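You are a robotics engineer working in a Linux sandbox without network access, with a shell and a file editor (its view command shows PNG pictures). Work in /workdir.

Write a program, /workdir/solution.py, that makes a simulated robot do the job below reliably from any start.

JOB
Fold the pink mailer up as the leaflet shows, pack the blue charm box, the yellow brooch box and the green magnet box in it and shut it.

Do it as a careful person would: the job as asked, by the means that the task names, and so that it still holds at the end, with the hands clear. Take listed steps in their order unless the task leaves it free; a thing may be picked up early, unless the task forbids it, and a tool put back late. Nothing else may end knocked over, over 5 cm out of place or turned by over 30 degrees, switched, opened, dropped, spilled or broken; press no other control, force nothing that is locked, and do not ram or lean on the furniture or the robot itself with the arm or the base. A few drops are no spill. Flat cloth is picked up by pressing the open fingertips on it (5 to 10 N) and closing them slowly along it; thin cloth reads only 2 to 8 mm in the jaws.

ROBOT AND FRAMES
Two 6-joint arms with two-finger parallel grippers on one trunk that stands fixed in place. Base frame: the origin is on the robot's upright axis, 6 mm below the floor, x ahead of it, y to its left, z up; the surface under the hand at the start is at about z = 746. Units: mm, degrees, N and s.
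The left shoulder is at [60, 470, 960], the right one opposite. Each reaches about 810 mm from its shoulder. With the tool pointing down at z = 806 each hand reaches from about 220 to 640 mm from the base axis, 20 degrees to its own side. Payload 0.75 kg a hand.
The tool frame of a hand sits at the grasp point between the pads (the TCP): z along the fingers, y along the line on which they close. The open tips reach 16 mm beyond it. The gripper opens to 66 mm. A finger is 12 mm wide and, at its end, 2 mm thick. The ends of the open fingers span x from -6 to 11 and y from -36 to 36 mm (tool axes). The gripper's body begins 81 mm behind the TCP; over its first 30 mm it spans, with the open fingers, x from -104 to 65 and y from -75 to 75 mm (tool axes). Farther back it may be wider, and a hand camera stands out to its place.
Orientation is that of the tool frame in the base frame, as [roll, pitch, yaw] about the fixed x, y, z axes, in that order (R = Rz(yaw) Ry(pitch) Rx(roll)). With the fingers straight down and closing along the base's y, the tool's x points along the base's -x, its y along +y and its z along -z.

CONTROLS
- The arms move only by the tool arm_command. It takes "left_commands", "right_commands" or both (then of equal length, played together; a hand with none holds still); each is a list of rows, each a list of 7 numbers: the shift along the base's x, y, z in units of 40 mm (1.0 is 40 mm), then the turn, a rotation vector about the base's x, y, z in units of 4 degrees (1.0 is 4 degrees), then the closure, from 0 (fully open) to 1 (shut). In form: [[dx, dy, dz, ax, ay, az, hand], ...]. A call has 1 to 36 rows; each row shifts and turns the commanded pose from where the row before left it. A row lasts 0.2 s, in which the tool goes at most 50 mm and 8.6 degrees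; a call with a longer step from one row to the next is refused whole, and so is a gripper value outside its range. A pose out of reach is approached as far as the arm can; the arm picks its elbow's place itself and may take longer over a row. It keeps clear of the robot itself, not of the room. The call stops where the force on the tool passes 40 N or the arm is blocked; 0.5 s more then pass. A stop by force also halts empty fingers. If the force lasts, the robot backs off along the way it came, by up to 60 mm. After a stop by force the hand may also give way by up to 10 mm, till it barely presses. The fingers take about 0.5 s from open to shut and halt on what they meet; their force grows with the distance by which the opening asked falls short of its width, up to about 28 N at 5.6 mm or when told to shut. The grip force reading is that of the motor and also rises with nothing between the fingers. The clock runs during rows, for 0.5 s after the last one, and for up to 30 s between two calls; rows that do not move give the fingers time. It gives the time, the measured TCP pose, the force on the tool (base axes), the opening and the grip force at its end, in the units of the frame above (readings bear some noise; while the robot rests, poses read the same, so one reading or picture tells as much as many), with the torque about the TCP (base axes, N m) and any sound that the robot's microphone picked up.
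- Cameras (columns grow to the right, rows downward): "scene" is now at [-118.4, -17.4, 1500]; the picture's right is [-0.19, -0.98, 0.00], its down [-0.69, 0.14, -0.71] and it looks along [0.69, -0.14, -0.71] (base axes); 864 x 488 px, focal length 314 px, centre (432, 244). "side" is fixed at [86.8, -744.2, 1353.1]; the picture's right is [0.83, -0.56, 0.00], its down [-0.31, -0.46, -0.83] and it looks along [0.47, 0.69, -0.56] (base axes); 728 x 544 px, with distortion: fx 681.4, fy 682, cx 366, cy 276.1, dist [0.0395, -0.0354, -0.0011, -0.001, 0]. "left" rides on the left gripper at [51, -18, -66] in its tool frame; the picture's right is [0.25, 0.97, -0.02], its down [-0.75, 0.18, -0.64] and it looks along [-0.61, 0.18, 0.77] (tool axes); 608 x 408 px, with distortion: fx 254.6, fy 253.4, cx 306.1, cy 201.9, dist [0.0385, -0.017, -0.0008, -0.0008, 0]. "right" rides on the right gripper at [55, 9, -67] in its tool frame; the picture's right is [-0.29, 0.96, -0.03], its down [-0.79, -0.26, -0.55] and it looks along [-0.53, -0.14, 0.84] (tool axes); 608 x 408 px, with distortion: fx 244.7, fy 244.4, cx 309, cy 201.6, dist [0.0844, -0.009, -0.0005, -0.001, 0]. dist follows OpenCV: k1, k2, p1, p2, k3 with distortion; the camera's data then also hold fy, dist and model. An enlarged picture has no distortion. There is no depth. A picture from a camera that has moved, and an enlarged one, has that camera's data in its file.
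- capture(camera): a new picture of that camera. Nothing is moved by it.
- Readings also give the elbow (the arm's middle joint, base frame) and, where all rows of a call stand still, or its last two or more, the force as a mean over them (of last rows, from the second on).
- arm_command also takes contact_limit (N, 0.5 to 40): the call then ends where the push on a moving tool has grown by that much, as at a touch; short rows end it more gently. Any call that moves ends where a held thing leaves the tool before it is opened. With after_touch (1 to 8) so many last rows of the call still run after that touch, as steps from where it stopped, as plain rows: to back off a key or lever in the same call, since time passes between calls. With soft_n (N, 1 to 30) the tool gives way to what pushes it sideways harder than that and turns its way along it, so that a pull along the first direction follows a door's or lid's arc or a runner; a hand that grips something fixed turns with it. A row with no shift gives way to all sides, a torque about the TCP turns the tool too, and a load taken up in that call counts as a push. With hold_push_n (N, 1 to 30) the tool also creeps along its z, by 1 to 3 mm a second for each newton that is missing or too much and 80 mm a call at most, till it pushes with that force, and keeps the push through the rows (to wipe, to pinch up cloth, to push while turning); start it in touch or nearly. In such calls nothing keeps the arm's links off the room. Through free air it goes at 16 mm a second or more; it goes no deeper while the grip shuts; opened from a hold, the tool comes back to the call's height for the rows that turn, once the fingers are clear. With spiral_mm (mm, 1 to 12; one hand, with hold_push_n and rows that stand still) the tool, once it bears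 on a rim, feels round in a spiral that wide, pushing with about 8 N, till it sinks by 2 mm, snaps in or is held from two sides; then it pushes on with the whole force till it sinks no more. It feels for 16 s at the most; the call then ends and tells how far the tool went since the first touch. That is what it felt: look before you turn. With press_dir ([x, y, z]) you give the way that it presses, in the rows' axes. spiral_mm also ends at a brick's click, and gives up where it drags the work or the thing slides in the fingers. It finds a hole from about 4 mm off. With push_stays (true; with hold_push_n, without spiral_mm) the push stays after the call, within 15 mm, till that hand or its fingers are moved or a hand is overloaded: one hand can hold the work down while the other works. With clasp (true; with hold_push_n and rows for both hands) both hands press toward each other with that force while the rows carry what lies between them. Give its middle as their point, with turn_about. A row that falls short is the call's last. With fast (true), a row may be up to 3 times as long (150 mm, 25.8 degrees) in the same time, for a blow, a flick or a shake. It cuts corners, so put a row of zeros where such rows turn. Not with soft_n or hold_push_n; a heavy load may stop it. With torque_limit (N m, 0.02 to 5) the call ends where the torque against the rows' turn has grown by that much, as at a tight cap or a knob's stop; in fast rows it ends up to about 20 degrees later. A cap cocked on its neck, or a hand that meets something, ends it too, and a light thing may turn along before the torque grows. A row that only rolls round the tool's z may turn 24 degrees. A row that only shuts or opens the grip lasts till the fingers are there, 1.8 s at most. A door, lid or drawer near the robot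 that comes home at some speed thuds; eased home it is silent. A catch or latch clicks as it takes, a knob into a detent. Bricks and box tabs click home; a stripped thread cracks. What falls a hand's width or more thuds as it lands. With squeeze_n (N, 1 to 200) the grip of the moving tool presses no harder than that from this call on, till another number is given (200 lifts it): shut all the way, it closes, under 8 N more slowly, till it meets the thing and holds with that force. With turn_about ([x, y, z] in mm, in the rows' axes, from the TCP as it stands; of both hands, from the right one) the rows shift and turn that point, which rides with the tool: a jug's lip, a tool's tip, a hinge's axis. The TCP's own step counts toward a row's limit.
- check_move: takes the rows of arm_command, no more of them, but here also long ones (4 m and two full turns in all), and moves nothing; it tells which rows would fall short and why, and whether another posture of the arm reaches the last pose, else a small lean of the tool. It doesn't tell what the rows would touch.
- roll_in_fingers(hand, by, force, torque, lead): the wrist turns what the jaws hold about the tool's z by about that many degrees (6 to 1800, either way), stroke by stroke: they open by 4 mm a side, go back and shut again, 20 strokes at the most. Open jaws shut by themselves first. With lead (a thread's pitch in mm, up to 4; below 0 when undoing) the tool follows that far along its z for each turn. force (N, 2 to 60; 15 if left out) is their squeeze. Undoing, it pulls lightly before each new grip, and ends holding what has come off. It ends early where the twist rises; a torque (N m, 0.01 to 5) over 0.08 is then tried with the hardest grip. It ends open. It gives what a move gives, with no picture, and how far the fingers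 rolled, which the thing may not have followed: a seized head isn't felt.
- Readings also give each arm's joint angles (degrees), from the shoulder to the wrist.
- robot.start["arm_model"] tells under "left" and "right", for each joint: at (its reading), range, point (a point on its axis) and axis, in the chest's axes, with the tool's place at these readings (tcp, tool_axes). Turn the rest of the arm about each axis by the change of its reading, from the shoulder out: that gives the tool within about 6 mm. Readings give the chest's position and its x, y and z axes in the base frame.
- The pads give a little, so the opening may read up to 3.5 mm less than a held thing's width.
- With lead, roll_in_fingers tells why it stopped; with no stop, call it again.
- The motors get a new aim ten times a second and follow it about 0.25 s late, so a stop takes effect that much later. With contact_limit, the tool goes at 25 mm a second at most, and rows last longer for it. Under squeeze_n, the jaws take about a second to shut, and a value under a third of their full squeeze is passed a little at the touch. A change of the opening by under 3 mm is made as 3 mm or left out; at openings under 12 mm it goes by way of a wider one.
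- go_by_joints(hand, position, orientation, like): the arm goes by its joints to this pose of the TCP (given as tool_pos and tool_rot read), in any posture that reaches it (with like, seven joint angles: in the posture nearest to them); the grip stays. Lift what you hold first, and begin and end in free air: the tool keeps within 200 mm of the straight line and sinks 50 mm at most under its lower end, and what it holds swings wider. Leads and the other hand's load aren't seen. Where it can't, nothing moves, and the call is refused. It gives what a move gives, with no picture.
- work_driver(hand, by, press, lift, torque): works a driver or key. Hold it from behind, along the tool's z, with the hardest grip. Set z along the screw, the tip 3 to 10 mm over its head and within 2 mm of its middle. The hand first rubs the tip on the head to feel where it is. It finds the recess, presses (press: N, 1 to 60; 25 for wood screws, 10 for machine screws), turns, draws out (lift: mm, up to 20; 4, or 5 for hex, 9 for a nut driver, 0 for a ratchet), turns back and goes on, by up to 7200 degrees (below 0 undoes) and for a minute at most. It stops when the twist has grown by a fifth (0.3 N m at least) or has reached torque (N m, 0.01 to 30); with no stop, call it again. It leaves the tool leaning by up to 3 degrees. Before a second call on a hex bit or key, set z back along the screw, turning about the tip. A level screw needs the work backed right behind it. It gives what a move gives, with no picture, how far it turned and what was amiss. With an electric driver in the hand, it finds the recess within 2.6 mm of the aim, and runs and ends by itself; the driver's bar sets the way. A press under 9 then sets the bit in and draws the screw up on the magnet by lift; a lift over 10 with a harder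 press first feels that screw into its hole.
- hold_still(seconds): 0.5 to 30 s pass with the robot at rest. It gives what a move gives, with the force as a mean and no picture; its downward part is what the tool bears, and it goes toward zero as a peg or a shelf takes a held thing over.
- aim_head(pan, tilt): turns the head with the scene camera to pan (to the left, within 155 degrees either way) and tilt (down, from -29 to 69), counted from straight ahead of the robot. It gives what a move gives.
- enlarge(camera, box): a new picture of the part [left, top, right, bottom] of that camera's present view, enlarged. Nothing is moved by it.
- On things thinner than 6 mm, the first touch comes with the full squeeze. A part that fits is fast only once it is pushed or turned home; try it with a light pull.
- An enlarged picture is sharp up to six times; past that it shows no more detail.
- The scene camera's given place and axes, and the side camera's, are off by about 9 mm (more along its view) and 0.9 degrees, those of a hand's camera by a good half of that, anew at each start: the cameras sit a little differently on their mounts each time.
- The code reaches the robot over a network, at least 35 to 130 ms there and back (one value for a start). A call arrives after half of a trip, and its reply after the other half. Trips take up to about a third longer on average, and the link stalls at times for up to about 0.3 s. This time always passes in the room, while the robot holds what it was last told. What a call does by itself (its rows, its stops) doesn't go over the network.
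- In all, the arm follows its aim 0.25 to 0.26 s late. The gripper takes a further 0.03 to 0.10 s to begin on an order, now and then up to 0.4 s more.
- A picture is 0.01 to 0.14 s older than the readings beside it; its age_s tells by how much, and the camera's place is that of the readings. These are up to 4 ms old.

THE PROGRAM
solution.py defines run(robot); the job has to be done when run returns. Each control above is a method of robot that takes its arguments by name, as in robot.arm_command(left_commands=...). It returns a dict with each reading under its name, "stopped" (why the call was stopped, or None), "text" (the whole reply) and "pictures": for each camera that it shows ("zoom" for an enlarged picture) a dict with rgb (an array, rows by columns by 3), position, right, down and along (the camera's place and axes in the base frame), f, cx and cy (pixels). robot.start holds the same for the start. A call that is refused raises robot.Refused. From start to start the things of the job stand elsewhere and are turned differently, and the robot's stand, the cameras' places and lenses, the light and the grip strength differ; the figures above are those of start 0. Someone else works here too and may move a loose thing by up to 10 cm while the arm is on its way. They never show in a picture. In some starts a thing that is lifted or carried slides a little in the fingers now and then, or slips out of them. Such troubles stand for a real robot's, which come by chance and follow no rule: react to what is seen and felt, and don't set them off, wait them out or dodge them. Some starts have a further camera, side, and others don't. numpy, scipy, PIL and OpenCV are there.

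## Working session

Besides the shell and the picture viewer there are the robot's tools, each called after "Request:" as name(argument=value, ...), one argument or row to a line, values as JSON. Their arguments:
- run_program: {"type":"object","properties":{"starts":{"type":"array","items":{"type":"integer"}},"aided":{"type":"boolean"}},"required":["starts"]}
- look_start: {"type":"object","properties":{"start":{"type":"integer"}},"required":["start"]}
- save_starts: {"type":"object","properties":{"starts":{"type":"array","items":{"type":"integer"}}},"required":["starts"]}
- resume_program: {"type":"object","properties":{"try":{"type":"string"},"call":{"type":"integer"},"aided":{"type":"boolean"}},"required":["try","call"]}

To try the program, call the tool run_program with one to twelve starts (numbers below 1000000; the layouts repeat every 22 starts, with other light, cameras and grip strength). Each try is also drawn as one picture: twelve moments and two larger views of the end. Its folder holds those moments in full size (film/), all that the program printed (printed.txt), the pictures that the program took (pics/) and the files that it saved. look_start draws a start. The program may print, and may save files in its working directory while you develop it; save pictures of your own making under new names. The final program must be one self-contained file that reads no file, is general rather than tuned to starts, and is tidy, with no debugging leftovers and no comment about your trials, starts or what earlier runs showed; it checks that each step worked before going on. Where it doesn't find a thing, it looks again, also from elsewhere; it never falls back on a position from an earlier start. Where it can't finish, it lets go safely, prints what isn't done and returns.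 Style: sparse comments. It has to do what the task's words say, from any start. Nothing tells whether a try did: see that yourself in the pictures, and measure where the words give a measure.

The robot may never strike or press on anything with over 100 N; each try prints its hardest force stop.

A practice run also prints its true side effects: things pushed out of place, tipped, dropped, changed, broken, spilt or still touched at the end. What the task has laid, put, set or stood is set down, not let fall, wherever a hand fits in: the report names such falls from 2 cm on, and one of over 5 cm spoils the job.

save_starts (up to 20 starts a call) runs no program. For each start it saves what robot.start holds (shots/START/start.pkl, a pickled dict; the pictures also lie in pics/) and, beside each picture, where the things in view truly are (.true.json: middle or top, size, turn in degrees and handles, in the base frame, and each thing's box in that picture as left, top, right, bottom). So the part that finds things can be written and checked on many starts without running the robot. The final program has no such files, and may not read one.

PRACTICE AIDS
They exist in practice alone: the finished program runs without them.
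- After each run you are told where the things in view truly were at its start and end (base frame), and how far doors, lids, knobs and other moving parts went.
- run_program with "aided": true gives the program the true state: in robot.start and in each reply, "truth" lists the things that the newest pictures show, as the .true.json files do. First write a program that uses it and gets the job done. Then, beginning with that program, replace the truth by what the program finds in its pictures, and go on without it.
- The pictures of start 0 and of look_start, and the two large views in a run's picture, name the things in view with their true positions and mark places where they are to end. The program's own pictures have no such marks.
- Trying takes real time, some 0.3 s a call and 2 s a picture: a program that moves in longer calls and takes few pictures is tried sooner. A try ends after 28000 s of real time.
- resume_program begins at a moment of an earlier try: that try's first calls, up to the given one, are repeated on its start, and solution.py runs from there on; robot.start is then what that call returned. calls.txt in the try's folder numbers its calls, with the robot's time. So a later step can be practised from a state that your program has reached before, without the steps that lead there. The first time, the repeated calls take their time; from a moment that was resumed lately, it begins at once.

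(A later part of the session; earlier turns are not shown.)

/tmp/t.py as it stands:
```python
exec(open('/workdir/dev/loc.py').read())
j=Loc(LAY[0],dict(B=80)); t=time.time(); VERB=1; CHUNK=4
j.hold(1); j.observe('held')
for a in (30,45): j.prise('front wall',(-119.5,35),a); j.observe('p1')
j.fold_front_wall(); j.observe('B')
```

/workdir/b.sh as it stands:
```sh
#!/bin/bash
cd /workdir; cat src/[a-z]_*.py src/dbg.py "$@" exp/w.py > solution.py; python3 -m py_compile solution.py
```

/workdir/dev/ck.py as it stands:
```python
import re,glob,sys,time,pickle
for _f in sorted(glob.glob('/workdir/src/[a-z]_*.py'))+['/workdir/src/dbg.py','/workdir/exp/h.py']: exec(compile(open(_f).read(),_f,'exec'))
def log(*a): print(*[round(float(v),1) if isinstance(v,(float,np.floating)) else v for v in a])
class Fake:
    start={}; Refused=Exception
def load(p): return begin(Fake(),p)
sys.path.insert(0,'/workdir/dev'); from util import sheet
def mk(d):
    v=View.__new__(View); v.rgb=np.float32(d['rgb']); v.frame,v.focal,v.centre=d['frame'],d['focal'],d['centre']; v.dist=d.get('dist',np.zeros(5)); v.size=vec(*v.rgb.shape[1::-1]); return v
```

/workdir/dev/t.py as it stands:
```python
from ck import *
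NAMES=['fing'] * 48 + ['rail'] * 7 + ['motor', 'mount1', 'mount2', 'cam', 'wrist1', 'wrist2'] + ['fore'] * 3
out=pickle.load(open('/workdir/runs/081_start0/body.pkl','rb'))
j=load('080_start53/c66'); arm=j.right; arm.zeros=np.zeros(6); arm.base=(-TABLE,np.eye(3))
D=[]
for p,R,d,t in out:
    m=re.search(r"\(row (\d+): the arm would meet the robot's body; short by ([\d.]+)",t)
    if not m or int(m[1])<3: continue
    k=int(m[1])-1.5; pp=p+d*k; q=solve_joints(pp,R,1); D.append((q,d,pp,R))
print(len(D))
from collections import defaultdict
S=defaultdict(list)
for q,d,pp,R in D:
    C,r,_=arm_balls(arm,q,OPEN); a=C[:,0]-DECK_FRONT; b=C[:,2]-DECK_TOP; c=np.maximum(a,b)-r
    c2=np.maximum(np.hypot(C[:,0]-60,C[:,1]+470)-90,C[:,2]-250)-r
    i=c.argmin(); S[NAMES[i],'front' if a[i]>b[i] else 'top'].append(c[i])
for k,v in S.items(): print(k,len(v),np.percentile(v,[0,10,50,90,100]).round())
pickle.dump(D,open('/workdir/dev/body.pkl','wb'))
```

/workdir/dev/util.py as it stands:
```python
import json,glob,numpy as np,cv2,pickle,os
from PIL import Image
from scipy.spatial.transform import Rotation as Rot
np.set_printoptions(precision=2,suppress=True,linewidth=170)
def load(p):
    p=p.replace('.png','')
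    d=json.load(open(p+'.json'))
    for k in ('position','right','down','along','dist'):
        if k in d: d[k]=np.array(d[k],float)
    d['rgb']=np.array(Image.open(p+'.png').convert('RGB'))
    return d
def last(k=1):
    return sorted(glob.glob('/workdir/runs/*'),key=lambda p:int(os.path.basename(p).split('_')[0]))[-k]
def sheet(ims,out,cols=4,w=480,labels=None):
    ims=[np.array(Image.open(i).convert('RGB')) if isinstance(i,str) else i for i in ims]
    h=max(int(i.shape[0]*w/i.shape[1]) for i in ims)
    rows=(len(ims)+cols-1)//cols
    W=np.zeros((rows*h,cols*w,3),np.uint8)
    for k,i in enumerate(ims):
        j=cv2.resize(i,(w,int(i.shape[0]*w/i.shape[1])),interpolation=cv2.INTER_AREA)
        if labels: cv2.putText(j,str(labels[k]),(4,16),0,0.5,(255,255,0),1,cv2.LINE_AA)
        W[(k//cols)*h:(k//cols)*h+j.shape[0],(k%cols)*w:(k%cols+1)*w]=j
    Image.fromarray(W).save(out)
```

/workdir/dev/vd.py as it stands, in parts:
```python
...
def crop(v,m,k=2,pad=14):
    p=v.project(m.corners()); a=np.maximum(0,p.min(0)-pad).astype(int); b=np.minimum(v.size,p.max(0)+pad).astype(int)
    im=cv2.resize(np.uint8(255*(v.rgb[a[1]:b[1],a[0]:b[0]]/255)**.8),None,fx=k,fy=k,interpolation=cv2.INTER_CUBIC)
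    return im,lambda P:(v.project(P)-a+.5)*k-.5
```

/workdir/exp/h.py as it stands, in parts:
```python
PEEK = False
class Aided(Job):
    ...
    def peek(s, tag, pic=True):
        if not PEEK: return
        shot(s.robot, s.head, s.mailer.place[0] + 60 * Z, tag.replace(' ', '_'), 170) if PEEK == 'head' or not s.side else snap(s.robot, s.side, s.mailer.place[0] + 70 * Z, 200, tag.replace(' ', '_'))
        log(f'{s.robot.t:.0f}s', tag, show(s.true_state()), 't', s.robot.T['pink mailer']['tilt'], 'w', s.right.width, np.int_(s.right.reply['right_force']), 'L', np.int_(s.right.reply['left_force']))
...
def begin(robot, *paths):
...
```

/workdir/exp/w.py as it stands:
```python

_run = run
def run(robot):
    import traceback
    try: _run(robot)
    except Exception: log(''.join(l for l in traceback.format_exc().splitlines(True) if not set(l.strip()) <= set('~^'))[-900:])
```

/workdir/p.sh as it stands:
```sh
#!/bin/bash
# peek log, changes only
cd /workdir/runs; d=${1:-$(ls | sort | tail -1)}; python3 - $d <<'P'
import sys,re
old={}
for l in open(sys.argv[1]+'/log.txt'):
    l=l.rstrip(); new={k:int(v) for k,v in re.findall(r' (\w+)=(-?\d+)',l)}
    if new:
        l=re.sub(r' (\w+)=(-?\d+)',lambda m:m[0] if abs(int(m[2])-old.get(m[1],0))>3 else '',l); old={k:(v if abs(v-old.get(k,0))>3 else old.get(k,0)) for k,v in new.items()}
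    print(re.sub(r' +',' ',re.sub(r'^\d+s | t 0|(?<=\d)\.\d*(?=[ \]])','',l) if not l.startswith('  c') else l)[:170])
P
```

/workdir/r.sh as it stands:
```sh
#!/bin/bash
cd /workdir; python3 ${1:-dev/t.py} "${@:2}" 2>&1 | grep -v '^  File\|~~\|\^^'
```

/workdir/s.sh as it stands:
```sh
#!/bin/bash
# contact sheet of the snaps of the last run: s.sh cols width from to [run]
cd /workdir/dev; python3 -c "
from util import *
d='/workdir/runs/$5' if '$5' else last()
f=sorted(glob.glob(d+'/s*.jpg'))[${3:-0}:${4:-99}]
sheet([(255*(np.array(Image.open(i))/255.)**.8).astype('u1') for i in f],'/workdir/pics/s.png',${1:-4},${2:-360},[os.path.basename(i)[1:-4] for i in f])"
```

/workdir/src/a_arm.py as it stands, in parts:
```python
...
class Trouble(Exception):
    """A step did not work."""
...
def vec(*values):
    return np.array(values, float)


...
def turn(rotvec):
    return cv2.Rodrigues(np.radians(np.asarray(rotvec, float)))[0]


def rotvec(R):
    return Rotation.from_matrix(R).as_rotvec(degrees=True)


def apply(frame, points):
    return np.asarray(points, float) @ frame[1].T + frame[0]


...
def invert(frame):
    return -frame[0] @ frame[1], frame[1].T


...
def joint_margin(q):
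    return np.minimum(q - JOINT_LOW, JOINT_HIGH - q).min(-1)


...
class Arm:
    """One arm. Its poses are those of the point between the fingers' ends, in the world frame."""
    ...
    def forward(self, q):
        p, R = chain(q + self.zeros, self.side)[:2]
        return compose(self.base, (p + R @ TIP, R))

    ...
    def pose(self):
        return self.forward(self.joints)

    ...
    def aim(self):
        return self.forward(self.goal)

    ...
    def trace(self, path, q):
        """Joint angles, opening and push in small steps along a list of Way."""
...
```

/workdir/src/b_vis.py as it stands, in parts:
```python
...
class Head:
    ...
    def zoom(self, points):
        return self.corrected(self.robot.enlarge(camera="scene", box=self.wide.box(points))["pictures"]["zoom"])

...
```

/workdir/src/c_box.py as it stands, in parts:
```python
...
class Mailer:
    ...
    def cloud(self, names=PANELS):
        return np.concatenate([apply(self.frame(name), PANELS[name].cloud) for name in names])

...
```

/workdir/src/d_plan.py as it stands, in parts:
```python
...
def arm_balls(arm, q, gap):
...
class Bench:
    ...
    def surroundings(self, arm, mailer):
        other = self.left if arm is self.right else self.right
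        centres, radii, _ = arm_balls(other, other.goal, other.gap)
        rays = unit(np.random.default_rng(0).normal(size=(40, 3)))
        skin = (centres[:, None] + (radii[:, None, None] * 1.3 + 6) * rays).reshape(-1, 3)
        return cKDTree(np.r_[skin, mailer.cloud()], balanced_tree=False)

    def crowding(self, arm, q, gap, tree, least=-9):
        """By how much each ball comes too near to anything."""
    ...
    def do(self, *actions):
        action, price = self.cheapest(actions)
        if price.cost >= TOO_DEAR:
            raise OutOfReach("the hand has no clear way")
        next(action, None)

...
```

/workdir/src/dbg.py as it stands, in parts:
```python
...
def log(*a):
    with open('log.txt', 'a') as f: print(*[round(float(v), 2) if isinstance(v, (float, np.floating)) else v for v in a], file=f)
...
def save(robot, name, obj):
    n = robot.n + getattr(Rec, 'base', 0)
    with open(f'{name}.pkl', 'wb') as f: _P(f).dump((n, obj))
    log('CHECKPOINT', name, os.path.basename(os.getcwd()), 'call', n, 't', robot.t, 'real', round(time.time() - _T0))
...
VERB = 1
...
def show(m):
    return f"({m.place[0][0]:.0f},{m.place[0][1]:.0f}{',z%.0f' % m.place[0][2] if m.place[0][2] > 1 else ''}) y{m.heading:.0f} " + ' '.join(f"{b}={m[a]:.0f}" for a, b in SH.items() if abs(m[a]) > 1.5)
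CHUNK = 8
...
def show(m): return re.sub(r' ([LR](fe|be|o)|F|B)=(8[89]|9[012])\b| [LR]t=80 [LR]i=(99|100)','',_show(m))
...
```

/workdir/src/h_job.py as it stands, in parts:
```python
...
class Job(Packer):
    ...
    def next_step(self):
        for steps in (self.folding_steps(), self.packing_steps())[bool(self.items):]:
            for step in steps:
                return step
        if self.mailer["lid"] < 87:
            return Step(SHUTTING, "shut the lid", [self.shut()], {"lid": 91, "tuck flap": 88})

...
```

```bash
cd /workdir && sed -n 318,322p runs/080_start46/calls.txt | cut -c1-200; cat > dev/sim.py <<'E'
from ck import *
import ck
NAMES=['fing'] * 48 + ['rail'] * 7 + ['motor', 'mount', 'mount', 'cam', 'wrist', 'wrist'] + ['fore'] * 5
def offline(j,show=True):
    def play(arm,steps,speed,free):
        q=steps[:,:6]; sh=j.crowding(arm,q,steps[-1,6],j.surroundings(arm,j.mailer)); t,n=np.unravel_index(sh.argmax(),sh.shape)
        if show: print('  move',arm.name[0],len(q),'->',arm.forward(q[-1])[0].round(),q[-1].round(),'margin',round(joint_margin(q).min()),'short',round(sh.max()),NAMES[n],t,arm_balls(arm,q[t],steps[-1,6])[0][n].round())
        arm.goal=arm.joints=q[-1]; arm.gap=arm.width=steps[-1,6]; arm.push=steps[-1,7:]
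    def move(arm,path,speed=60,free=False):
        steps=arm.trace(path,arm.goal)
        if joint_margin(steps[1:,:6]).min()<-1.5: i=joint_margin(steps[:,:6]).argmin(); print('  CANNOT',i,len(steps),steps[i,:6].round(),steps[0,:6].round(),steps[-1,:6].round())
        play(arm,steps,speed,free)
    Arm.play=play; Arm.move=move; Arm.grip=lambda a,g: setattr(a,'gap',g)
    Fake.hold_still=lambda s,**k: {}
    j.approach=j.travel
if __name__=='__main__':
    ck.CHUNK=99
    for c in sys.argv[1:]:
        j=load(c); offline(j); s=j.next_step(); print(c,s.name,show(j.mailer)); j.do(*s.actions)
E
./r.sh dev/sim.py 080_start46/c317 080_start50/c207 080_start47/c369 080_start47/c588 080_start48/c264
```

```text
318 849.7 s hold_still
319 857.3 s arm_command
320 859.1 s arm_command
321 860.8 s arm_command
322 863.4 s arm_command
080_start46/c317 fold the left back ear (406,-159) y-167 lid=-52 tuck=-5 Lfe=-15 Lbe=-42 Lo=3 Li=14 Lw=-2
   plan r 50@-119 50@-119:30 50@-88 50@-43 50@-9 50@3:51[14/21 fing(470,-234,77)] 51@-8 51@-28
   travel short 12.2
  move r 54 -> [ 331. -329.   82.] [ -4.  10. 158. 106.  44.  11.] margin 2 short 0 fing 0 [ 417. -355.  286.]
  move r 4 -> [ 338. -316.   69.] [  1.  15. 157. 113.  44.   7.] margin 2 short 0 fing 0 [ 344. -347.   82.]
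  move r 7 -> [ 353. -289.   43.] [  8.  23. 152. 125.  45.   1.] margin 3 short 0 fing 0 [ 351. -334.   69.]
  move r 46 -> [ 404. -258.   43.] [ 23.  57.  65.  17. 104.  14.] margin 8 short 6 fing 45 [ 470. -234.   77.]
  move r 14 -> [ 401. -276.   42.] [13. 49. 84. 31. 89. 27.] margin 10 short 6 fing 2 [ 471. -239.   76.]
  move r 8 -> [ 432. -292.   70.] [10. 50. 75. 30. 97. 29.] margin 17 short 0 fing 0 [ 417. -266.   41.]
080_start50/c207 fold the right back ear (401,-253) y-8 lid=-49 tuck=2 Lfe=-12 Lbe=-43 Lt=3 Li=-3 Lw=5 Rfe=-13 Rbe=-42 Ro=3 Rt=-3 Ri=17 Rw=3
   plan r 46@-55 46@-55 45@-66:27 45@-87 45@-133 45@-167 46@-167 47@-147
  move r 36 -> [ 489. -414.   85.] [-6. 45. 74. 31. 92. 41.] margin 22 short 0 fing 0 [ 412. -449.  286.]
  move r 4 -> [ 481. -402.   71.] [-5. 45. 77. 32. 89. 41.] margin 22 short 0 fing 0 [ 511. -410.   85.]
  move r 6 -> [ 465. -378.   43.] [-2. 45. 83. 33. 82. 39.] margin 22 short 2 cam 5 [ 496. -398.  145.]
  CANNOT 45 46 [ 34.  17. 146. 224.  30. -17.] [-2. 45. 83. 33. 82. 39.] [ 34.  17. 146. 224.  30. -17.]
  move r 46 -> [ 411. -351.   43.] [ 34.  17. 146. 224.  30. -17.] margin -53 short 5 fing 5 [ 497. -414.  100.]
  CANNOT 0 14 [ 34.  17. 146. 224.  30. -17.] [ 34.  17. 146. 224.  30. -17.] [  8.  17. 148. 146.  32.   8.]
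  move r 14 -> [ 415. -369.   42.] [  8.  17. 148. 146.  32.   8.] margin -53 short 0 fing 0 [ 402. -356.   44.]
  move r 8 -> [ 388. -387.   73.] [  4.   6. 154. 136.  29.  15.] margin 6 short 0 fing 0 [ 417. -387.   43.]
080_start47/c369 fold the tuck flap (398,-109) y-153 lid=-52 tuck=-9 Lw=89 Rw=90
   plan r 61@-153 61@-153 38@-153 27@-153 19@27 53@27 32@27 11@27
  move r 91 -> [ 179. -184.  180.] [ 111.   -4.  150.  -74.   63. -127.] margin 10 short 0 fing 0 [ 406. -306.  286.]
  move r 4 -> [ 195. -177.  170.] [ 106.   -2.  150.  -79.   60. -125.] margin 10 short 0 fing 0 [ 185. -188.  201.]
  move r 6 -> [ 226. -161.  151.] [  97.    4.  149.  -90.   55. -119.] margin 10 short 0 fing 0 [ 201. -180.  191.]
  CANNOT 38 42 [  49.   38.   74.   19.  107. -245.] [  97.    4.  149.  -90.   55. -119.] [  48.   45.   67.   21.  115. -244.]
  move r 42 -> [ 284. -132.  155.] [  48.   45.   67.   21.  115. -244.] margin -74 short 3 fing 4 [ 214. -176.  161.]
  CANNOT 5 18 [  49.   37.   76.   18.  105. -245.] [  48.   45.   67.   21.  115. -244.] [  56.   12.  102.    7.   73. -239.]
  move r 18 -> [ 263. -142.  170.] [  56.   12.  102.    7.   73. -239.] margin -74 short 0 fing 0 [ 294. -133.  156.]
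  CANNOT 1 8 [  56.   12.  102.    7.   73. -239.] [  56.   12.  102.    7.   73. -239.] [  56.   11.   96.    7.   81. -238.]
  move r 8 -> [ 271. -139.  214.] [  56.   11.   96.    7.   81. -238.] margin -68 short 0 fing 0 [ 281. -140.  174.]
080_start47/c588 shut the lid (397,-196) y180 lid=-52 tuck=60 Lw=88 Rw=90
   plan r 46@-145 62@-152 74@-154 50@-147 40@-139:293[20/37 q3=137] 29@-121 28@-66 26@-107
  move r 103 -> [ 244. -195.  116.] [  80.   -4.  157. -102.   31. -100.] margin 3 short 0 fing 0 [ 425. -392.  283.]
  move r 3 -> [ 254. -195.  121.] [  77.   -5.  156. -103.   29. -102.] margin 3 short 1 fing 2 [ 252. -207.  130.]
  CANNOT 43 52 [  39.    2.  137. -174.   -3.  -59.] [  77.   -5.  156. -103.   29. -102.] [  33.    5.  129. -146.  -23.  -84.]
  move r 52 -> [ 392. -196.  124.] [  33.    5.  129. -146.  -23.  -84.] margin -3 short 39 motor 19 [ 259. -262.  178.]
  move r 31 -> [ 427. -196.   70.] [  27.   20.  120. -137.  -29.  -96.] margin 25 short 0 fing 0 [ 419. -204.  136.]
  move r 2 -> [ 427. -196.   70.] [  27.   20.  120. -137.  -29.  -96.] margin 34 short 0 fing 0 [ 456. -205.   78.]
  move r 9 -> [ 427. -196.  130.] [  27.   12.  117. -147.  -38.  -83.] margin 24 short 0 fing 0 [ 456. -205.   78.]
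080_start48/c264 raise the right outer wall (347,-207) y-14 B=87 lid=-49 Lfe=-17 Lbe=-30 Lw=2 Rbe=94 Ri=15 Rw=2
   plan r 41@-88 41@-88 41@-88 10@-16 31@56 23@50 19@-71
  move r 32 -> [ 296. -417.   50.] [-18.  18. 141.  49.  53. -53.] margin 19 short 0 fing 0 [ 355. -402.  286.]
  move r 5 -> [ 296. -417.   25.] [-18.  23. 140.  53.  50. -58.] margin 19 short 0 fing 0 [ 306. -405.   69.]
  move r 15 -> [ 303. -387.   30.] [-11.  22. 141.  58.  49. -56.] margin 19 short 1 fing 3 [ 304. -425.   20.]
  move r 34 -> [ 329. -282.   98.] [ 43.  35.  91. -14.  95.  63.] margin 19 short 0 fing 0 [ 310. -389.   37.]
  move r 23 -> [ 312. -350.   89.] [ 13.   5. 133.  24.  49.   5.] margin 27 short 0 fing 0 [ 337. -277.  100.]
  move r 8 -> [ 317. -364.  131.] [ 10.  -1. 130.  20.  58.   8.] margin 27 short 0 fing 0 [ 322. -338.   99.]
```

```bash
cd /workdir && grep -n "c317\|c303" runs/080_start46/log.txt | cut -c1-250; ls runs/080_start46/pics | tail -22 | tr '\n' ' '; cat > dev/t.py <<'E'
from ck import *
import glob
from PIL import Image
f=sorted(glob.glob('/workdir/runs/080_start46/pics/*zoom.png'))
d=pickle.load(open('/workdir/runs/080_start46/v317.pkl','rb'))
ims=[v['rgb'] for v in d['views']]+[np.array(Image.open(i)) for i in f[-2:]]
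sheet(ims,'/workdir/pics/s.png',2,560,['a','b','c','d'])
E
./r.sh
```

```text
72:  c303 808s/1391 (406,-159) y-167 lid=-51 tuck=-5 Lfe=-15 Lbe=-42 Lo=3 Lw=-2 [Rt is 95] [Ri is 85]
76:  c317 846s/1460 (406,-159) y-167 lid=-52 tuck=-5 Lfe=-15 Lbe=-42 Lo=3 Li=14 Lw=-2 [Rt is 95] [Ri is 85]
380_zoom.json 380_zoom.png 381_zoom.json 381_zoom.png 382_zoom.json 382_zoom.png 383_zoom.json 383_zoom.png 384_zoom.json 384_zoom.png 385_zoom.json 385_zoom.png 386_zoom.json 386_zoom.png 387_zoom.json 387_zoom.png 388_zoom.json 388_zoom.png 389_zoom.json 389_zoom.png 390_zoom.json 390_zoom.png 
```

View /workdir/pics/s.png

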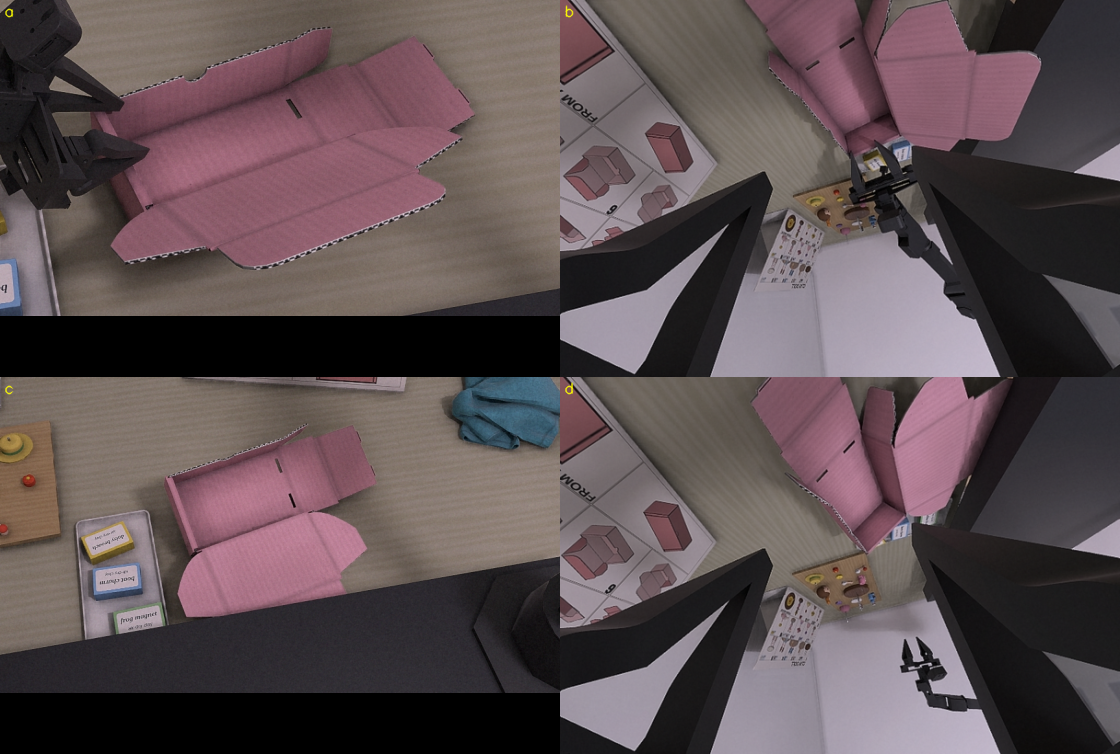

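```bash
cd /workdir && cat > exp/e1.py <<'E'
def run(robot):
    global CHUNK, VERB, PEEK; VERB = 1; CHUNK = 99; PEEK = 'head'
    j = begin(robot, '080_start46/c317'); R = j.robot
    old = Arm.move; n = [0]
    def move(arm, path, speed=60, free=False):
        path = list(path); n[0] += 1
        if n[0] != 2: old(arm, path, speed, free); return j.peek('m')
        p0 = arm.aim[0]; w = path[-1]
        for t in np.linspace(0, 1, 7)[1:]:
            old(arm, [w._replace(p=p0 + (w.p - p0) * t)], speed); j.peek('in'); log(arm.pose[0] - arm.aim[0], arm.joints - arm.goal, arm.reply['right_moment'])
            Image.fromarray(R.capture(camera='right')['pictures']['right']['rgb']).save(f'h{R.n:03d}.jpg')
            Image.fromarray(R.capture(camera='scene')['pictures']['scene']['rgb']).save(f'w{R.n:03d}.jpg')
            if np.linalg.norm(arm.reply['right_force']) > 20: break
        raise Trouble('end')
    Arm.move = move
    j.do(*j.next_step().actions)
E
./b.sh exp/h.py exp/e1.py
```

```text
(no output)
```

Request:
resume_program(
  try="080_start46",
  call=317,
  aided=true,
)

```text
start 46: the program ran to its end; ended at 857 s after 7 calls; force stops 0; side effects: mailer flap is still touched; mailer left dust is still touched; mailer right roll is still touched; picture: runs/082_start46/film.png
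truly, at the start (base frame, mm): pink mailer middle [372.0, -267.0, 734.0], turned -108.0 degrees; blue charm box middle [302.0, 51.0, 745.0], turned 89.0 degrees; pink mailer inside top [376.0, -268.0, 735.0], turned -108.0 degrees; yellow brooch box middle [371.0, 60.0, 745.0], turned 106.0 degrees; green magnet box middle [230.0, 27.0, 745.0], turned -87.0 degrees; white order tray middle [299.0, 47.0, 738.0], turned -89.0 degrees; pink mailer back wall middle [456.0, -293.0, 734.0], turned to -0.0 degrees (shut 90.0, open 0.0); apple doll arm middle [432.0, 223.0, 755.0], turned -87.0 degrees; pink mailer right outer wall middle [334.0, -386.0, 734.0], turned to -0.0 degrees (shut 90.0, open 0.0); pink mailer right back ear middle [420.0, -402.0, 734.0], turned to 0.0 degrees (shut 90.0, open 0.0); pink mailer left inner wall middle [431.0, -82.0, 734.0], turned to 0.0 degrees (shut 90.0, open 0.0); red hat flower middle [512.0, 176.0, 750.0], turned -87.0 degrees; pink mailer front wall middle [289.0, -240.0, 734.0], turned to 0.0 degrees (shut 90.0, open 0.0); pink mailer right wall top middle [324.0, -419.0, 734.0], turned to 0.0 degrees (shut 90.0, open 0.0); pink mailer left wall top middle [421.0, -114.0, 734.0], turned to 0.0 degrees (shut 90.0, open 0.0); pink mailer right front ear middle [255.0, -350.0, 734.0], turned to -0.0 degrees (shut 90.0, open 0.0)
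truly, at the end (base frame, mm): pink mailer middle [401.0, -159.0, 734.0], turned 102.0 degrees; blue charm box middle [302.0, 51.0, 745.0], turned 89.0 degrees; pink mailer inside top [397.0, -160.0, 735.0], turned 102.0 degrees; yellow brooch box middle [371.0, 60.0, 745.0], turned 106.0 degrees; green magnet box middle [230.0, 27.0, 745.0], turned -87.0 degrees; pink mailer right wall top middle [383.0, -72.0, 796.0], turned to 94.1 degrees (shut 90.0, open 0.0); pink mailer right front ear middle [413.0, -65.0, 764.0], turned to 91.1 degrees (shut 90.0, open 0.0); pink mailer right inner wall middle [384.0, -75.0, 765.0], turned to 85.2 degrees (shut 90.0, open 0.0); pink mailer right outer wall middle [382.0, -68.0, 765.0], turned to 90.5 degrees (shut 90.0, open 0.0); pink mailer left lid wing middle [314.0, -284.0, 796.0], turned to -5.1 degrees (shut 90.0, open 0.0); pink mailer right back ear middle [353.0, -78.0, 763.0], turned to 91.1 degrees (shut 90.0, open 0.0); pink mailer left back ear middle [354.0, -281.0, 764.0], turned to -37.6 degrees (shut 90.0, open 0.0); pink mailer front wall middle [456.0, -147.0, 765.0], turned to 90.5 degrees (shut 90.0, open 0.0); pink mailer back wall middle [346.0, -170.0, 765.0], turned to 91.2 degrees (shut 90.0, open 0.0); pink mailer left wall top middle [434.0, -315.0, 734.0], turned to -0.1 degrees (shut 90.0, open 0.0); pink mailer right lid wing middle [272.0, -78.0, 799.0], turned to 1.7 degrees (shut 90.0, open 0.0)
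truly, parts that move: pink mailer back wall turns from 90 (shut) to 0 (open) degrees: -0 at the start, -1.5 to 92 on the way, 91.2 at the end; pink mailer right outer wall turns from 90 (shut) to 0 (open) degrees: -0 at the start, -0.1 to 90.5 on the way, 90.5 at the end; pink mailer right back ear turns from 90 (shut) to 0 (open) degrees: 0 at the start, -75.9 to 154.2 on the way, 91.1 at the end; pink mailer left inner wall turns from 90 (shut) to 0 (open) degrees: 0 at the start, 0 to 39.6 on the way, 15.9 at the end; pink mailer front wall turns from 90 (shut) to 0 (open) degrees: 0 at the start, 0 to 149.4 on the way, 90.5 at the end; pink mailer right wall top turns from 90 (shut) to 0 (open) degrees: 0 at the start, -0.2 to 97.6 on the way, 94.1 at the end; pink mailer left wall top turns from 90 (shut) to 0 (open) degrees: 0 at the start, -0.4 to 2.5 on the way, -0.1 at the end; pink mailer right front ear turns from 90 (shut) to 0 (open) degrees: -0 at the start, -32 to 150.7 on the way, 91.1 at the end
```

```bash
cd /workdir; ./p.sh; ls runs/$(ls runs | sort | tail -1)
```

```text
 plan r 50@-119 50@-119:30 50@-88 50@-43 50@-9 50@3:51[14/21 fing(470,-234,77)] 51@-8 51@-28
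 travel short 12.24
m (408,-158) y-167 lid=-81 tuck=-5 Lfe=-15 Lbe=-40 Li=16 Lw=-10 Rt=94 Ri=85 w 34 [-15 -21 20] L [ 0 4 27]
in (412,-153) y-168 Lw=-5 w 33 [-12 -24 16] L [ 1 7 28]
[ 1 -6 -0] [-1 -0 0 0 0 -0] [-0.11, 0.23, 0]
Traceback (most recent call last):
 File "solution.py", line 2086, in run
 try: _run(robot)
 File "solution.py", line 2081, in run
 j.do(*j.next_step().actions)
 File "solution.py", line 902, in do
 next(action, None)
 File "solution.py", line 1343, in bend
 yield from self.stroke(coming, keys, back, dwell, True, 2 * bool(push))
 File "solution.py", line 1306, in stroke
 arm.move(map(pick, coming[2:]), 35)
 File "solution.py", line 2079, in move
 raise Trouble('end')
<run_path>.Trouble: end

calls.txt
film
film.png
h006.jpg
log.txt
pics
printed.txt
s003_m.jpg
s005_in.jpg
solution.py
w007.jpg
watchdog.txt
```

```bash
cd /workdir && cat > dev/t.py <<'E'
from ck import *
from PIL import Image
d='/workdir/runs/082_start46/'
ims=[np.array(Image.open(d+'s003_m.jpg')),np.array(Image.open(d+'w007.jpg').crop((300,130,660,400)))]
sheet([(255*(i/255.)**.7).astype('u1') for i in ims],'/workdir/pics/s.png',2,560,['a','b'])
j=load('080_start46/c317'); q=vec(-4,10,158,106,44,11); p,R=j.right.forward(q); print(p,R.round(2))
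for n in ('lid','tuck flap','left lid wing'):
    c=(j.mailer.cloud([n])-p)@R
    C,r,_=arm_balls(j.right,q,34); D=np.linalg.norm(C[:,None]-j.mailer.cloud([n]),axis=2)-r[:,None]; a,b=np.unravel_index(D.argmin(),D.shape); print(n,a,D.min(),c[b])
E
./r.sh
```

```text
[ 333.5  -329.68   83.1 ] [[ 0.31  0.87  0.38]
 [ 0.56 -0.49  0.67]
 [ 0.77  0.01 -0.64]]
lid 5 57.48117486644736 [ 49.81 -48.02  20.08]
tuck flap 29 67.8769633366214 [ 58.17 -74.38  -8.26]
left lid wing 23 15.155012513425307 [ 24.96 -21.15 -20.9 ]
```

View /workdir/pics/s.png

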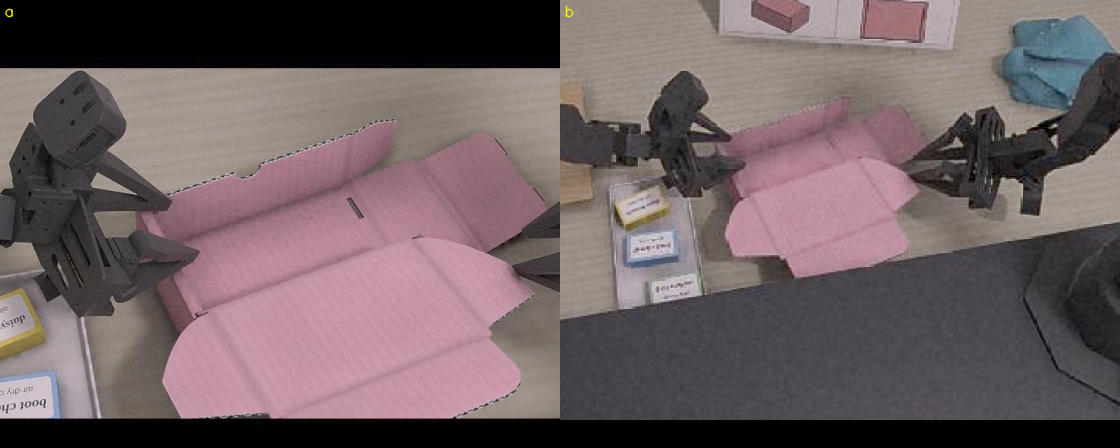

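```bash
cd /workdir && for s in 44 46 47 48 50 51 52 53 54; do echo $s $(grep "gripped" runs/080_start$s/log.txt | awk '{printf "%s ", $2}') "| short" $(grep "travel short" runs/080_start$s/log.txt | awk '{printf "%d ", $3}') "| B" $(grep -A1 "> fold the back wall" runs/080_start$s/log.txt | grep -o " B=[0-9]*"); done; grep "gripped\|rocked" runs/080_start53/log.txt | head -6;  grep "gripped\|rocked" runs/080_start47/log.txt | head -3; grep "gripped\|rocked" runs/080_start52/log.txt | head -3; grep "gripped\|rocked" runs/080_start48/log.txt | head -6
```

```text
44 -0.06 -0.05 0.96 0.56 0.21 | short | B B=86
46 0.26 -0.02 -0.11 0.08 -0.04 | short 12 10 | B B=84
47 0.42 0.15 -0.01 0.01 0.08 | short 9 16 9 16 11 12 11 10 10 13 | B B=85
48 0.48 0.33 0.41 0.33 0.58 1.0 1.51 | short | B B=87
50 -0.48 -0.63 -0.55 -0.09 -0.48 | short 9 12 10 | B B=83
51 0.19 0.35 0.28 -0.02 0.71 0.82 0.64 0.44 | short | B B=86
52 0.74 0.45 0.54 0.53 0.68 0.8 0.65 | short 11 11 10 | B B=79
53 -0.48 -0.41 -0.74 -0.37 -0.54 -0.39 -0.6 -0.4 | short | B
54 -0.32 -0.16 0.12 0.45 0.24 | short 10 11 10 | B
      gripped -0.48 4.84 [1.6 0.2] -43.76 [-43.5   2. ] 9.0 [3.5, -1.1, 18.7]
      gripped -0.41 2.01 [1.1 0.4] -64.13 [-63.9   2. ] 16.2 [5.4, 1.6, 26.0]
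      rocked 53.2 0.1 [-14  -3  24] 0.0
      gripped -0.74 5.16 [1.4 0.2] -43.63 [-43.5   2.1] 8.7 [0.4, -4.2, 18.6]
      gripped -0.37 4.76 [1.4 0.5] -62.22 [-61.5   2.1] 15.9 [1.1, -0.3, 21.3]
      rocked 53.6 0.0 [-13  -3  23] 0.2
      gripped 0.42 5.47 [2.1 1.3] -44.14 [-43.4   2.7] 8.7 [0.9, -4.6, 16.8]
      gripped 0.15 2.93 [1.9 0.7] -63.77 [-62.9   2.7] 15.9 [2.3, 1.9, 21.8]
      rocked 55.8 27.0 [-16  -1  25] 37.3
      gripped 0.74 5.55 [1.6 1.4] -45.59 [-45.6   3.2] 8.8 [3.6, 3.2, 21.4]
      gripped 0.45 4.47 [1.6 1.1] -62.46 [-60.   3.] 9.7 [-2.0, -2.2, 16.4]
      rocked 53.0 0.1 [-11  -6  24] 4.4
      gripped 0.48 7.18 [1.8 1. ] -42.15 [-40.9   3.1] 7.9 [1.3, -2.6, 16.0]
      gripped 0.33 9.23 [3.5 0.9] -57.78 [-53.9   3. ] 2.0 [5.9, -0.2, 12.5]
      rocked 52.4 0.0 [-15  -5  28] 0.0
      gripped 0.41 9.6 [2.4 1.4] -42.54 [-41.4   3.2] 8.1 [2.6, -0.9, 15.8]
      gripped 0.33 6.19 [2.2 1. ] -60.96 [-59.7   3.3] 16.2 [-0.8, -2.1, 19.4]
      rocked 58.0 10.4 [-18  -7  31] 39.9
```

```bash
cd /workdir && cat > exp/e1.py <<'E'
def run(robot):
    global CHUNK, VERB, PEEK; VERB = 1; CHUNK = 99
    j = begin(robot, '080_start53/c66'); R = j.robot
    old = Arm.move
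    def move(arm, path, speed=60, free=False):
        path = list(path)
        if speed != 5: return old(arm, path, speed, free)
        def tell():
            im = R.enlarge(camera='right', box=[180, 130, 440, 304])['pictures']['zoom']['rgb']; Image.fromarray(im).save(f's{R.n:03d}_r.jpg')
            p, Q = arm.pose; t = sorted([p + s * Q[:, 1] * (arm.width + 1) / 2 for s in (1, -1)], key=lambda a: a[0]); T = R.T
            log(apply(invert(j.mailer.place), t)[:, ::2].ravel(), arm.width, arm.reply['right_finger_force'], np.int_(arm.reply['right_force']), [T.get(n, {}).get('now') for n in ('front wall', 'right front ear', 'right outer wall')], T['pink mailer']['centre'], T['pink mailer']['tilt'])
        tell()
        for w in path[:3]:
            p0, R0 = arm.aim
            for t in (.5, 1):
                old(arm, [w._replace(p=p0 + (w.p - p0) * t, R=turn(t * rotvec(w.R @ R0.T)) @ R0)], speed); tell()
        raise Trouble('end')
    Arm.move = move
    j.do(*j.next_step().actions)
E
./b.sh exp/h.py exp/e1.py
```

```text
(no output)
```

Request:
resume_program(
  try="080_start53",
  call=66,
  aided=true,
)

```text
start 53: the program ran to its end; ended at 192 s after 29 calls; force stops 0; side effects: mailer right side is still touched; mailer left roll is still touched; mailer left inner is still touched; picture: runs/083_start53/film.png
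truly, at the start (base frame, mm): pink mailer middle [449.0, -196.0, 747.0], turned -124.0 degrees; blue charm box middle [423.0, 126.0, 759.0], turned -150.0 degrees; pink mailer inside top [453.0, -198.0, 749.0], turned -124.0 degrees; yellow brooch box middle [387.0, 268.0, 759.0], turned -67.0 degrees; green magnet box middle [423.0, 197.0, 759.0], turned 13.0 degrees; pink mailer front wall middle [377.0, -147.0, 747.0], turned to 0.0 degrees (shut 90.0, open 0.0); pink mailer right front ear middle [313.0, -243.0, 747.0], turned to -0.0 degrees (shut 90.0, open 0.0); pink mailer left front ear middle [441.0, -52.0, 747.0], turned to -0.0 degrees (shut 90.0, open 0.0); pink mailer right outer wall middle [380.0, -300.0, 747.0], turned to -0.0 degrees (shut 90.0, open 0.0); pink mailer left outer wall middle [519.0, -92.0, 747.0], turned to -0.0 degrees (shut 90.0, open 0.0); pink mailer right wall top middle [360.0, -329.0, 747.0], turned to 0.0 degrees (shut 90.0, open 0.0); white order tray middle [409.0, 194.0, 752.0], turned -154.0 degrees; pink mailer left wall top middle [538.0, -63.0, 747.0], turned to 0.0 degrees (shut 90.0, open 0.0); pink mailer back wall middle [523.0, -245.0, 747.0], turned to -0.0 degrees (shut 90.0, open 0.0); pink mailer right inner wall middle [341.0, -357.0, 747.0], turned to 0.0 degrees (shut 90.0, open 0.0); pink mailer right back ear middle [457.0, -340.0, 747.0], turned to 0.0 degrees (shut 90.0, open 0.0)
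truly, at the end (base frame, mm): pink mailer middle [441.0, -214.0, 747.0], turned -107.0 degrees; blue charm box middle [423.0, 126.0, 759.0], turned -150.0 degrees; pink mailer inside top [445.0, -215.0, 749.0], turned -107.0 degrees; yellow brooch box middle [387.0, 268.0, 759.0], turned -67.0 degrees; green magnet box middle [423.0, 197.0, 759.0], turned 13.0 degrees; pink mailer left inner wall middle [498.0, -28.0, 747.0], turned to 0.2 degrees (shut 90.0, open 0.0); pink mailer right front ear middle [324.0, -298.0, 748.0], turned to 0.9 degrees (shut 90.0, open 0.0); pink mailer left wall top middle [488.0, -61.0, 747.0], turned to -0.2 degrees (shut 90.0, open 0.0); pink mailer left outer wall middle [478.0, -94.0, 747.0], turned to -0.1 degrees (shut 90.0, open 0.0); pink mailer right outer wall middle [404.0, -333.0, 747.0], turned to 0.0 degrees (shut 90.0, open 0.0); pink mailer front wall middle [357.0, -188.0, 747.0], turned to 0.1 degrees (shut 90.0, open 0.0); pink mailer right wall top middle [394.0, -367.0, 747.0], turned to 0.3 degrees (shut 90.0, open 0.0); pink mailer left front ear middle [392.0, -78.0, 747.0], turned to -0.0 degrees (shut 90.0, open 0.0); pink mailer left back ear middle [557.0, -129.0, 747.0], turned to 0.0 degrees (shut 90.0, open 0.0); pink mailer right inner wall middle [384.0, -399.0, 747.0], turned to -0.0 degrees (shut 90.0, open 0.0); pink mailer right back ear middle [490.0, -349.0, 747.0], turned to 0.0 degrees (shut 90.0, open 0.0)
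truly, parts that move: pink mailer front wall turns from 90 (shut) to 0 (open) degrees: 0 at the start, 0 to 12.1 on the way, 0.1 at the end; pink mailer right front ear turns from 90 (shut) to 0 (open) degrees: -0 at the start, -0 to 2.4 on the way, 0.9 at the end; pink mailer left front ear turns from 90 (shut) to 0 (open) degrees: -0 at the start, -0 to -0 on the way, -0 at the end; pink mailer right outer wall turns from 90 (shut) to 0 (open) degrees: -0 at the start, -0 to -0 on the way, 0 at the end; pink mailer left outer wall turns from 90 (shut) to 0 (open) degrees: -0 at the start, -0.1 to -0 on the way, -0.1 at the end; pink mailer right wall top turns from 90 (shut) to 0 (open) degrees: 0 at the start, 0 to 0.3 on the way, 0.3 at the end; pink mailer left wall top turns from 90 (shut) to 0 (open) degrees: 0 at the start, -0.2 to 0 on the way, -0.2 at the end; pink mailer back wall turns from 90 (shut) to 0 (open) degrees: -0 at the start, -0 to -0 on the way, -0 at the end
```

```bash
cd /workdir; grep -v "^  File\|^    [a-z]" runs/$(ls runs | sort | tail -1)/log.txt; ./s.sh 3 420 0 6
```

```text
   plan r 7@162 7@162 40@-18 40@-18 27@-18 13@-18 0@-180
      gripped -0.51 4.36 [1.6 0.3] -44.26 [-44.1   2. ] 8.8 [3.7, -1.8, 19.2]
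      gripped -0.64 3.0 [1.5 0.4] -63.98 [-63.5   2.2] 16.1 [3.4, 1.2, 22.5]
[-118.     0.4  -53.     2.2] 64.0 16.1 [ 3  1 22] [0.0, 0.0, -0.0] [441.0, -214.0, 747.0] 0
[-117.8    1.9  -54.7    2. ] 62.1 15.8 [-8 -3 18] [1.6, 0.2, 0.0] [441.0, -214.0, 747.0] 0
[-117.6    3.8  -55.9    2.1] 60.8 16.4 [-7 -1 20] [3.2, 0.5, 0.0] [441.0, -214.0, 747.0] 0
[-117.4    7.1  -55.9    2.2] 60.7 16.0 [-9 -2 17] [6.3, 1.1, 0.0] [441.0, -214.0, 747.0] 0
[-117.    10.2  -57.7    2.3] 58.9 10.5 [-10  -2  18] [9.1, 1.2, 0.0] [441.0, -214.0, 747.0] 0
[-116.3   13.5  -57.6    2.3] 58.8 9.9 [-13  -4  22] [12.1, 2.4, 0.0] [441.0, -214.0, 747.0] 0
[-111.9   15.7  -57.6    2.4] 54.9 0.1 [-10  -3  19] [0.1, 0.9, 0.0] [441.0, -214.0, 747.0] 0
Traceback (most recent call last):
<run_path>.Trouble: end
```

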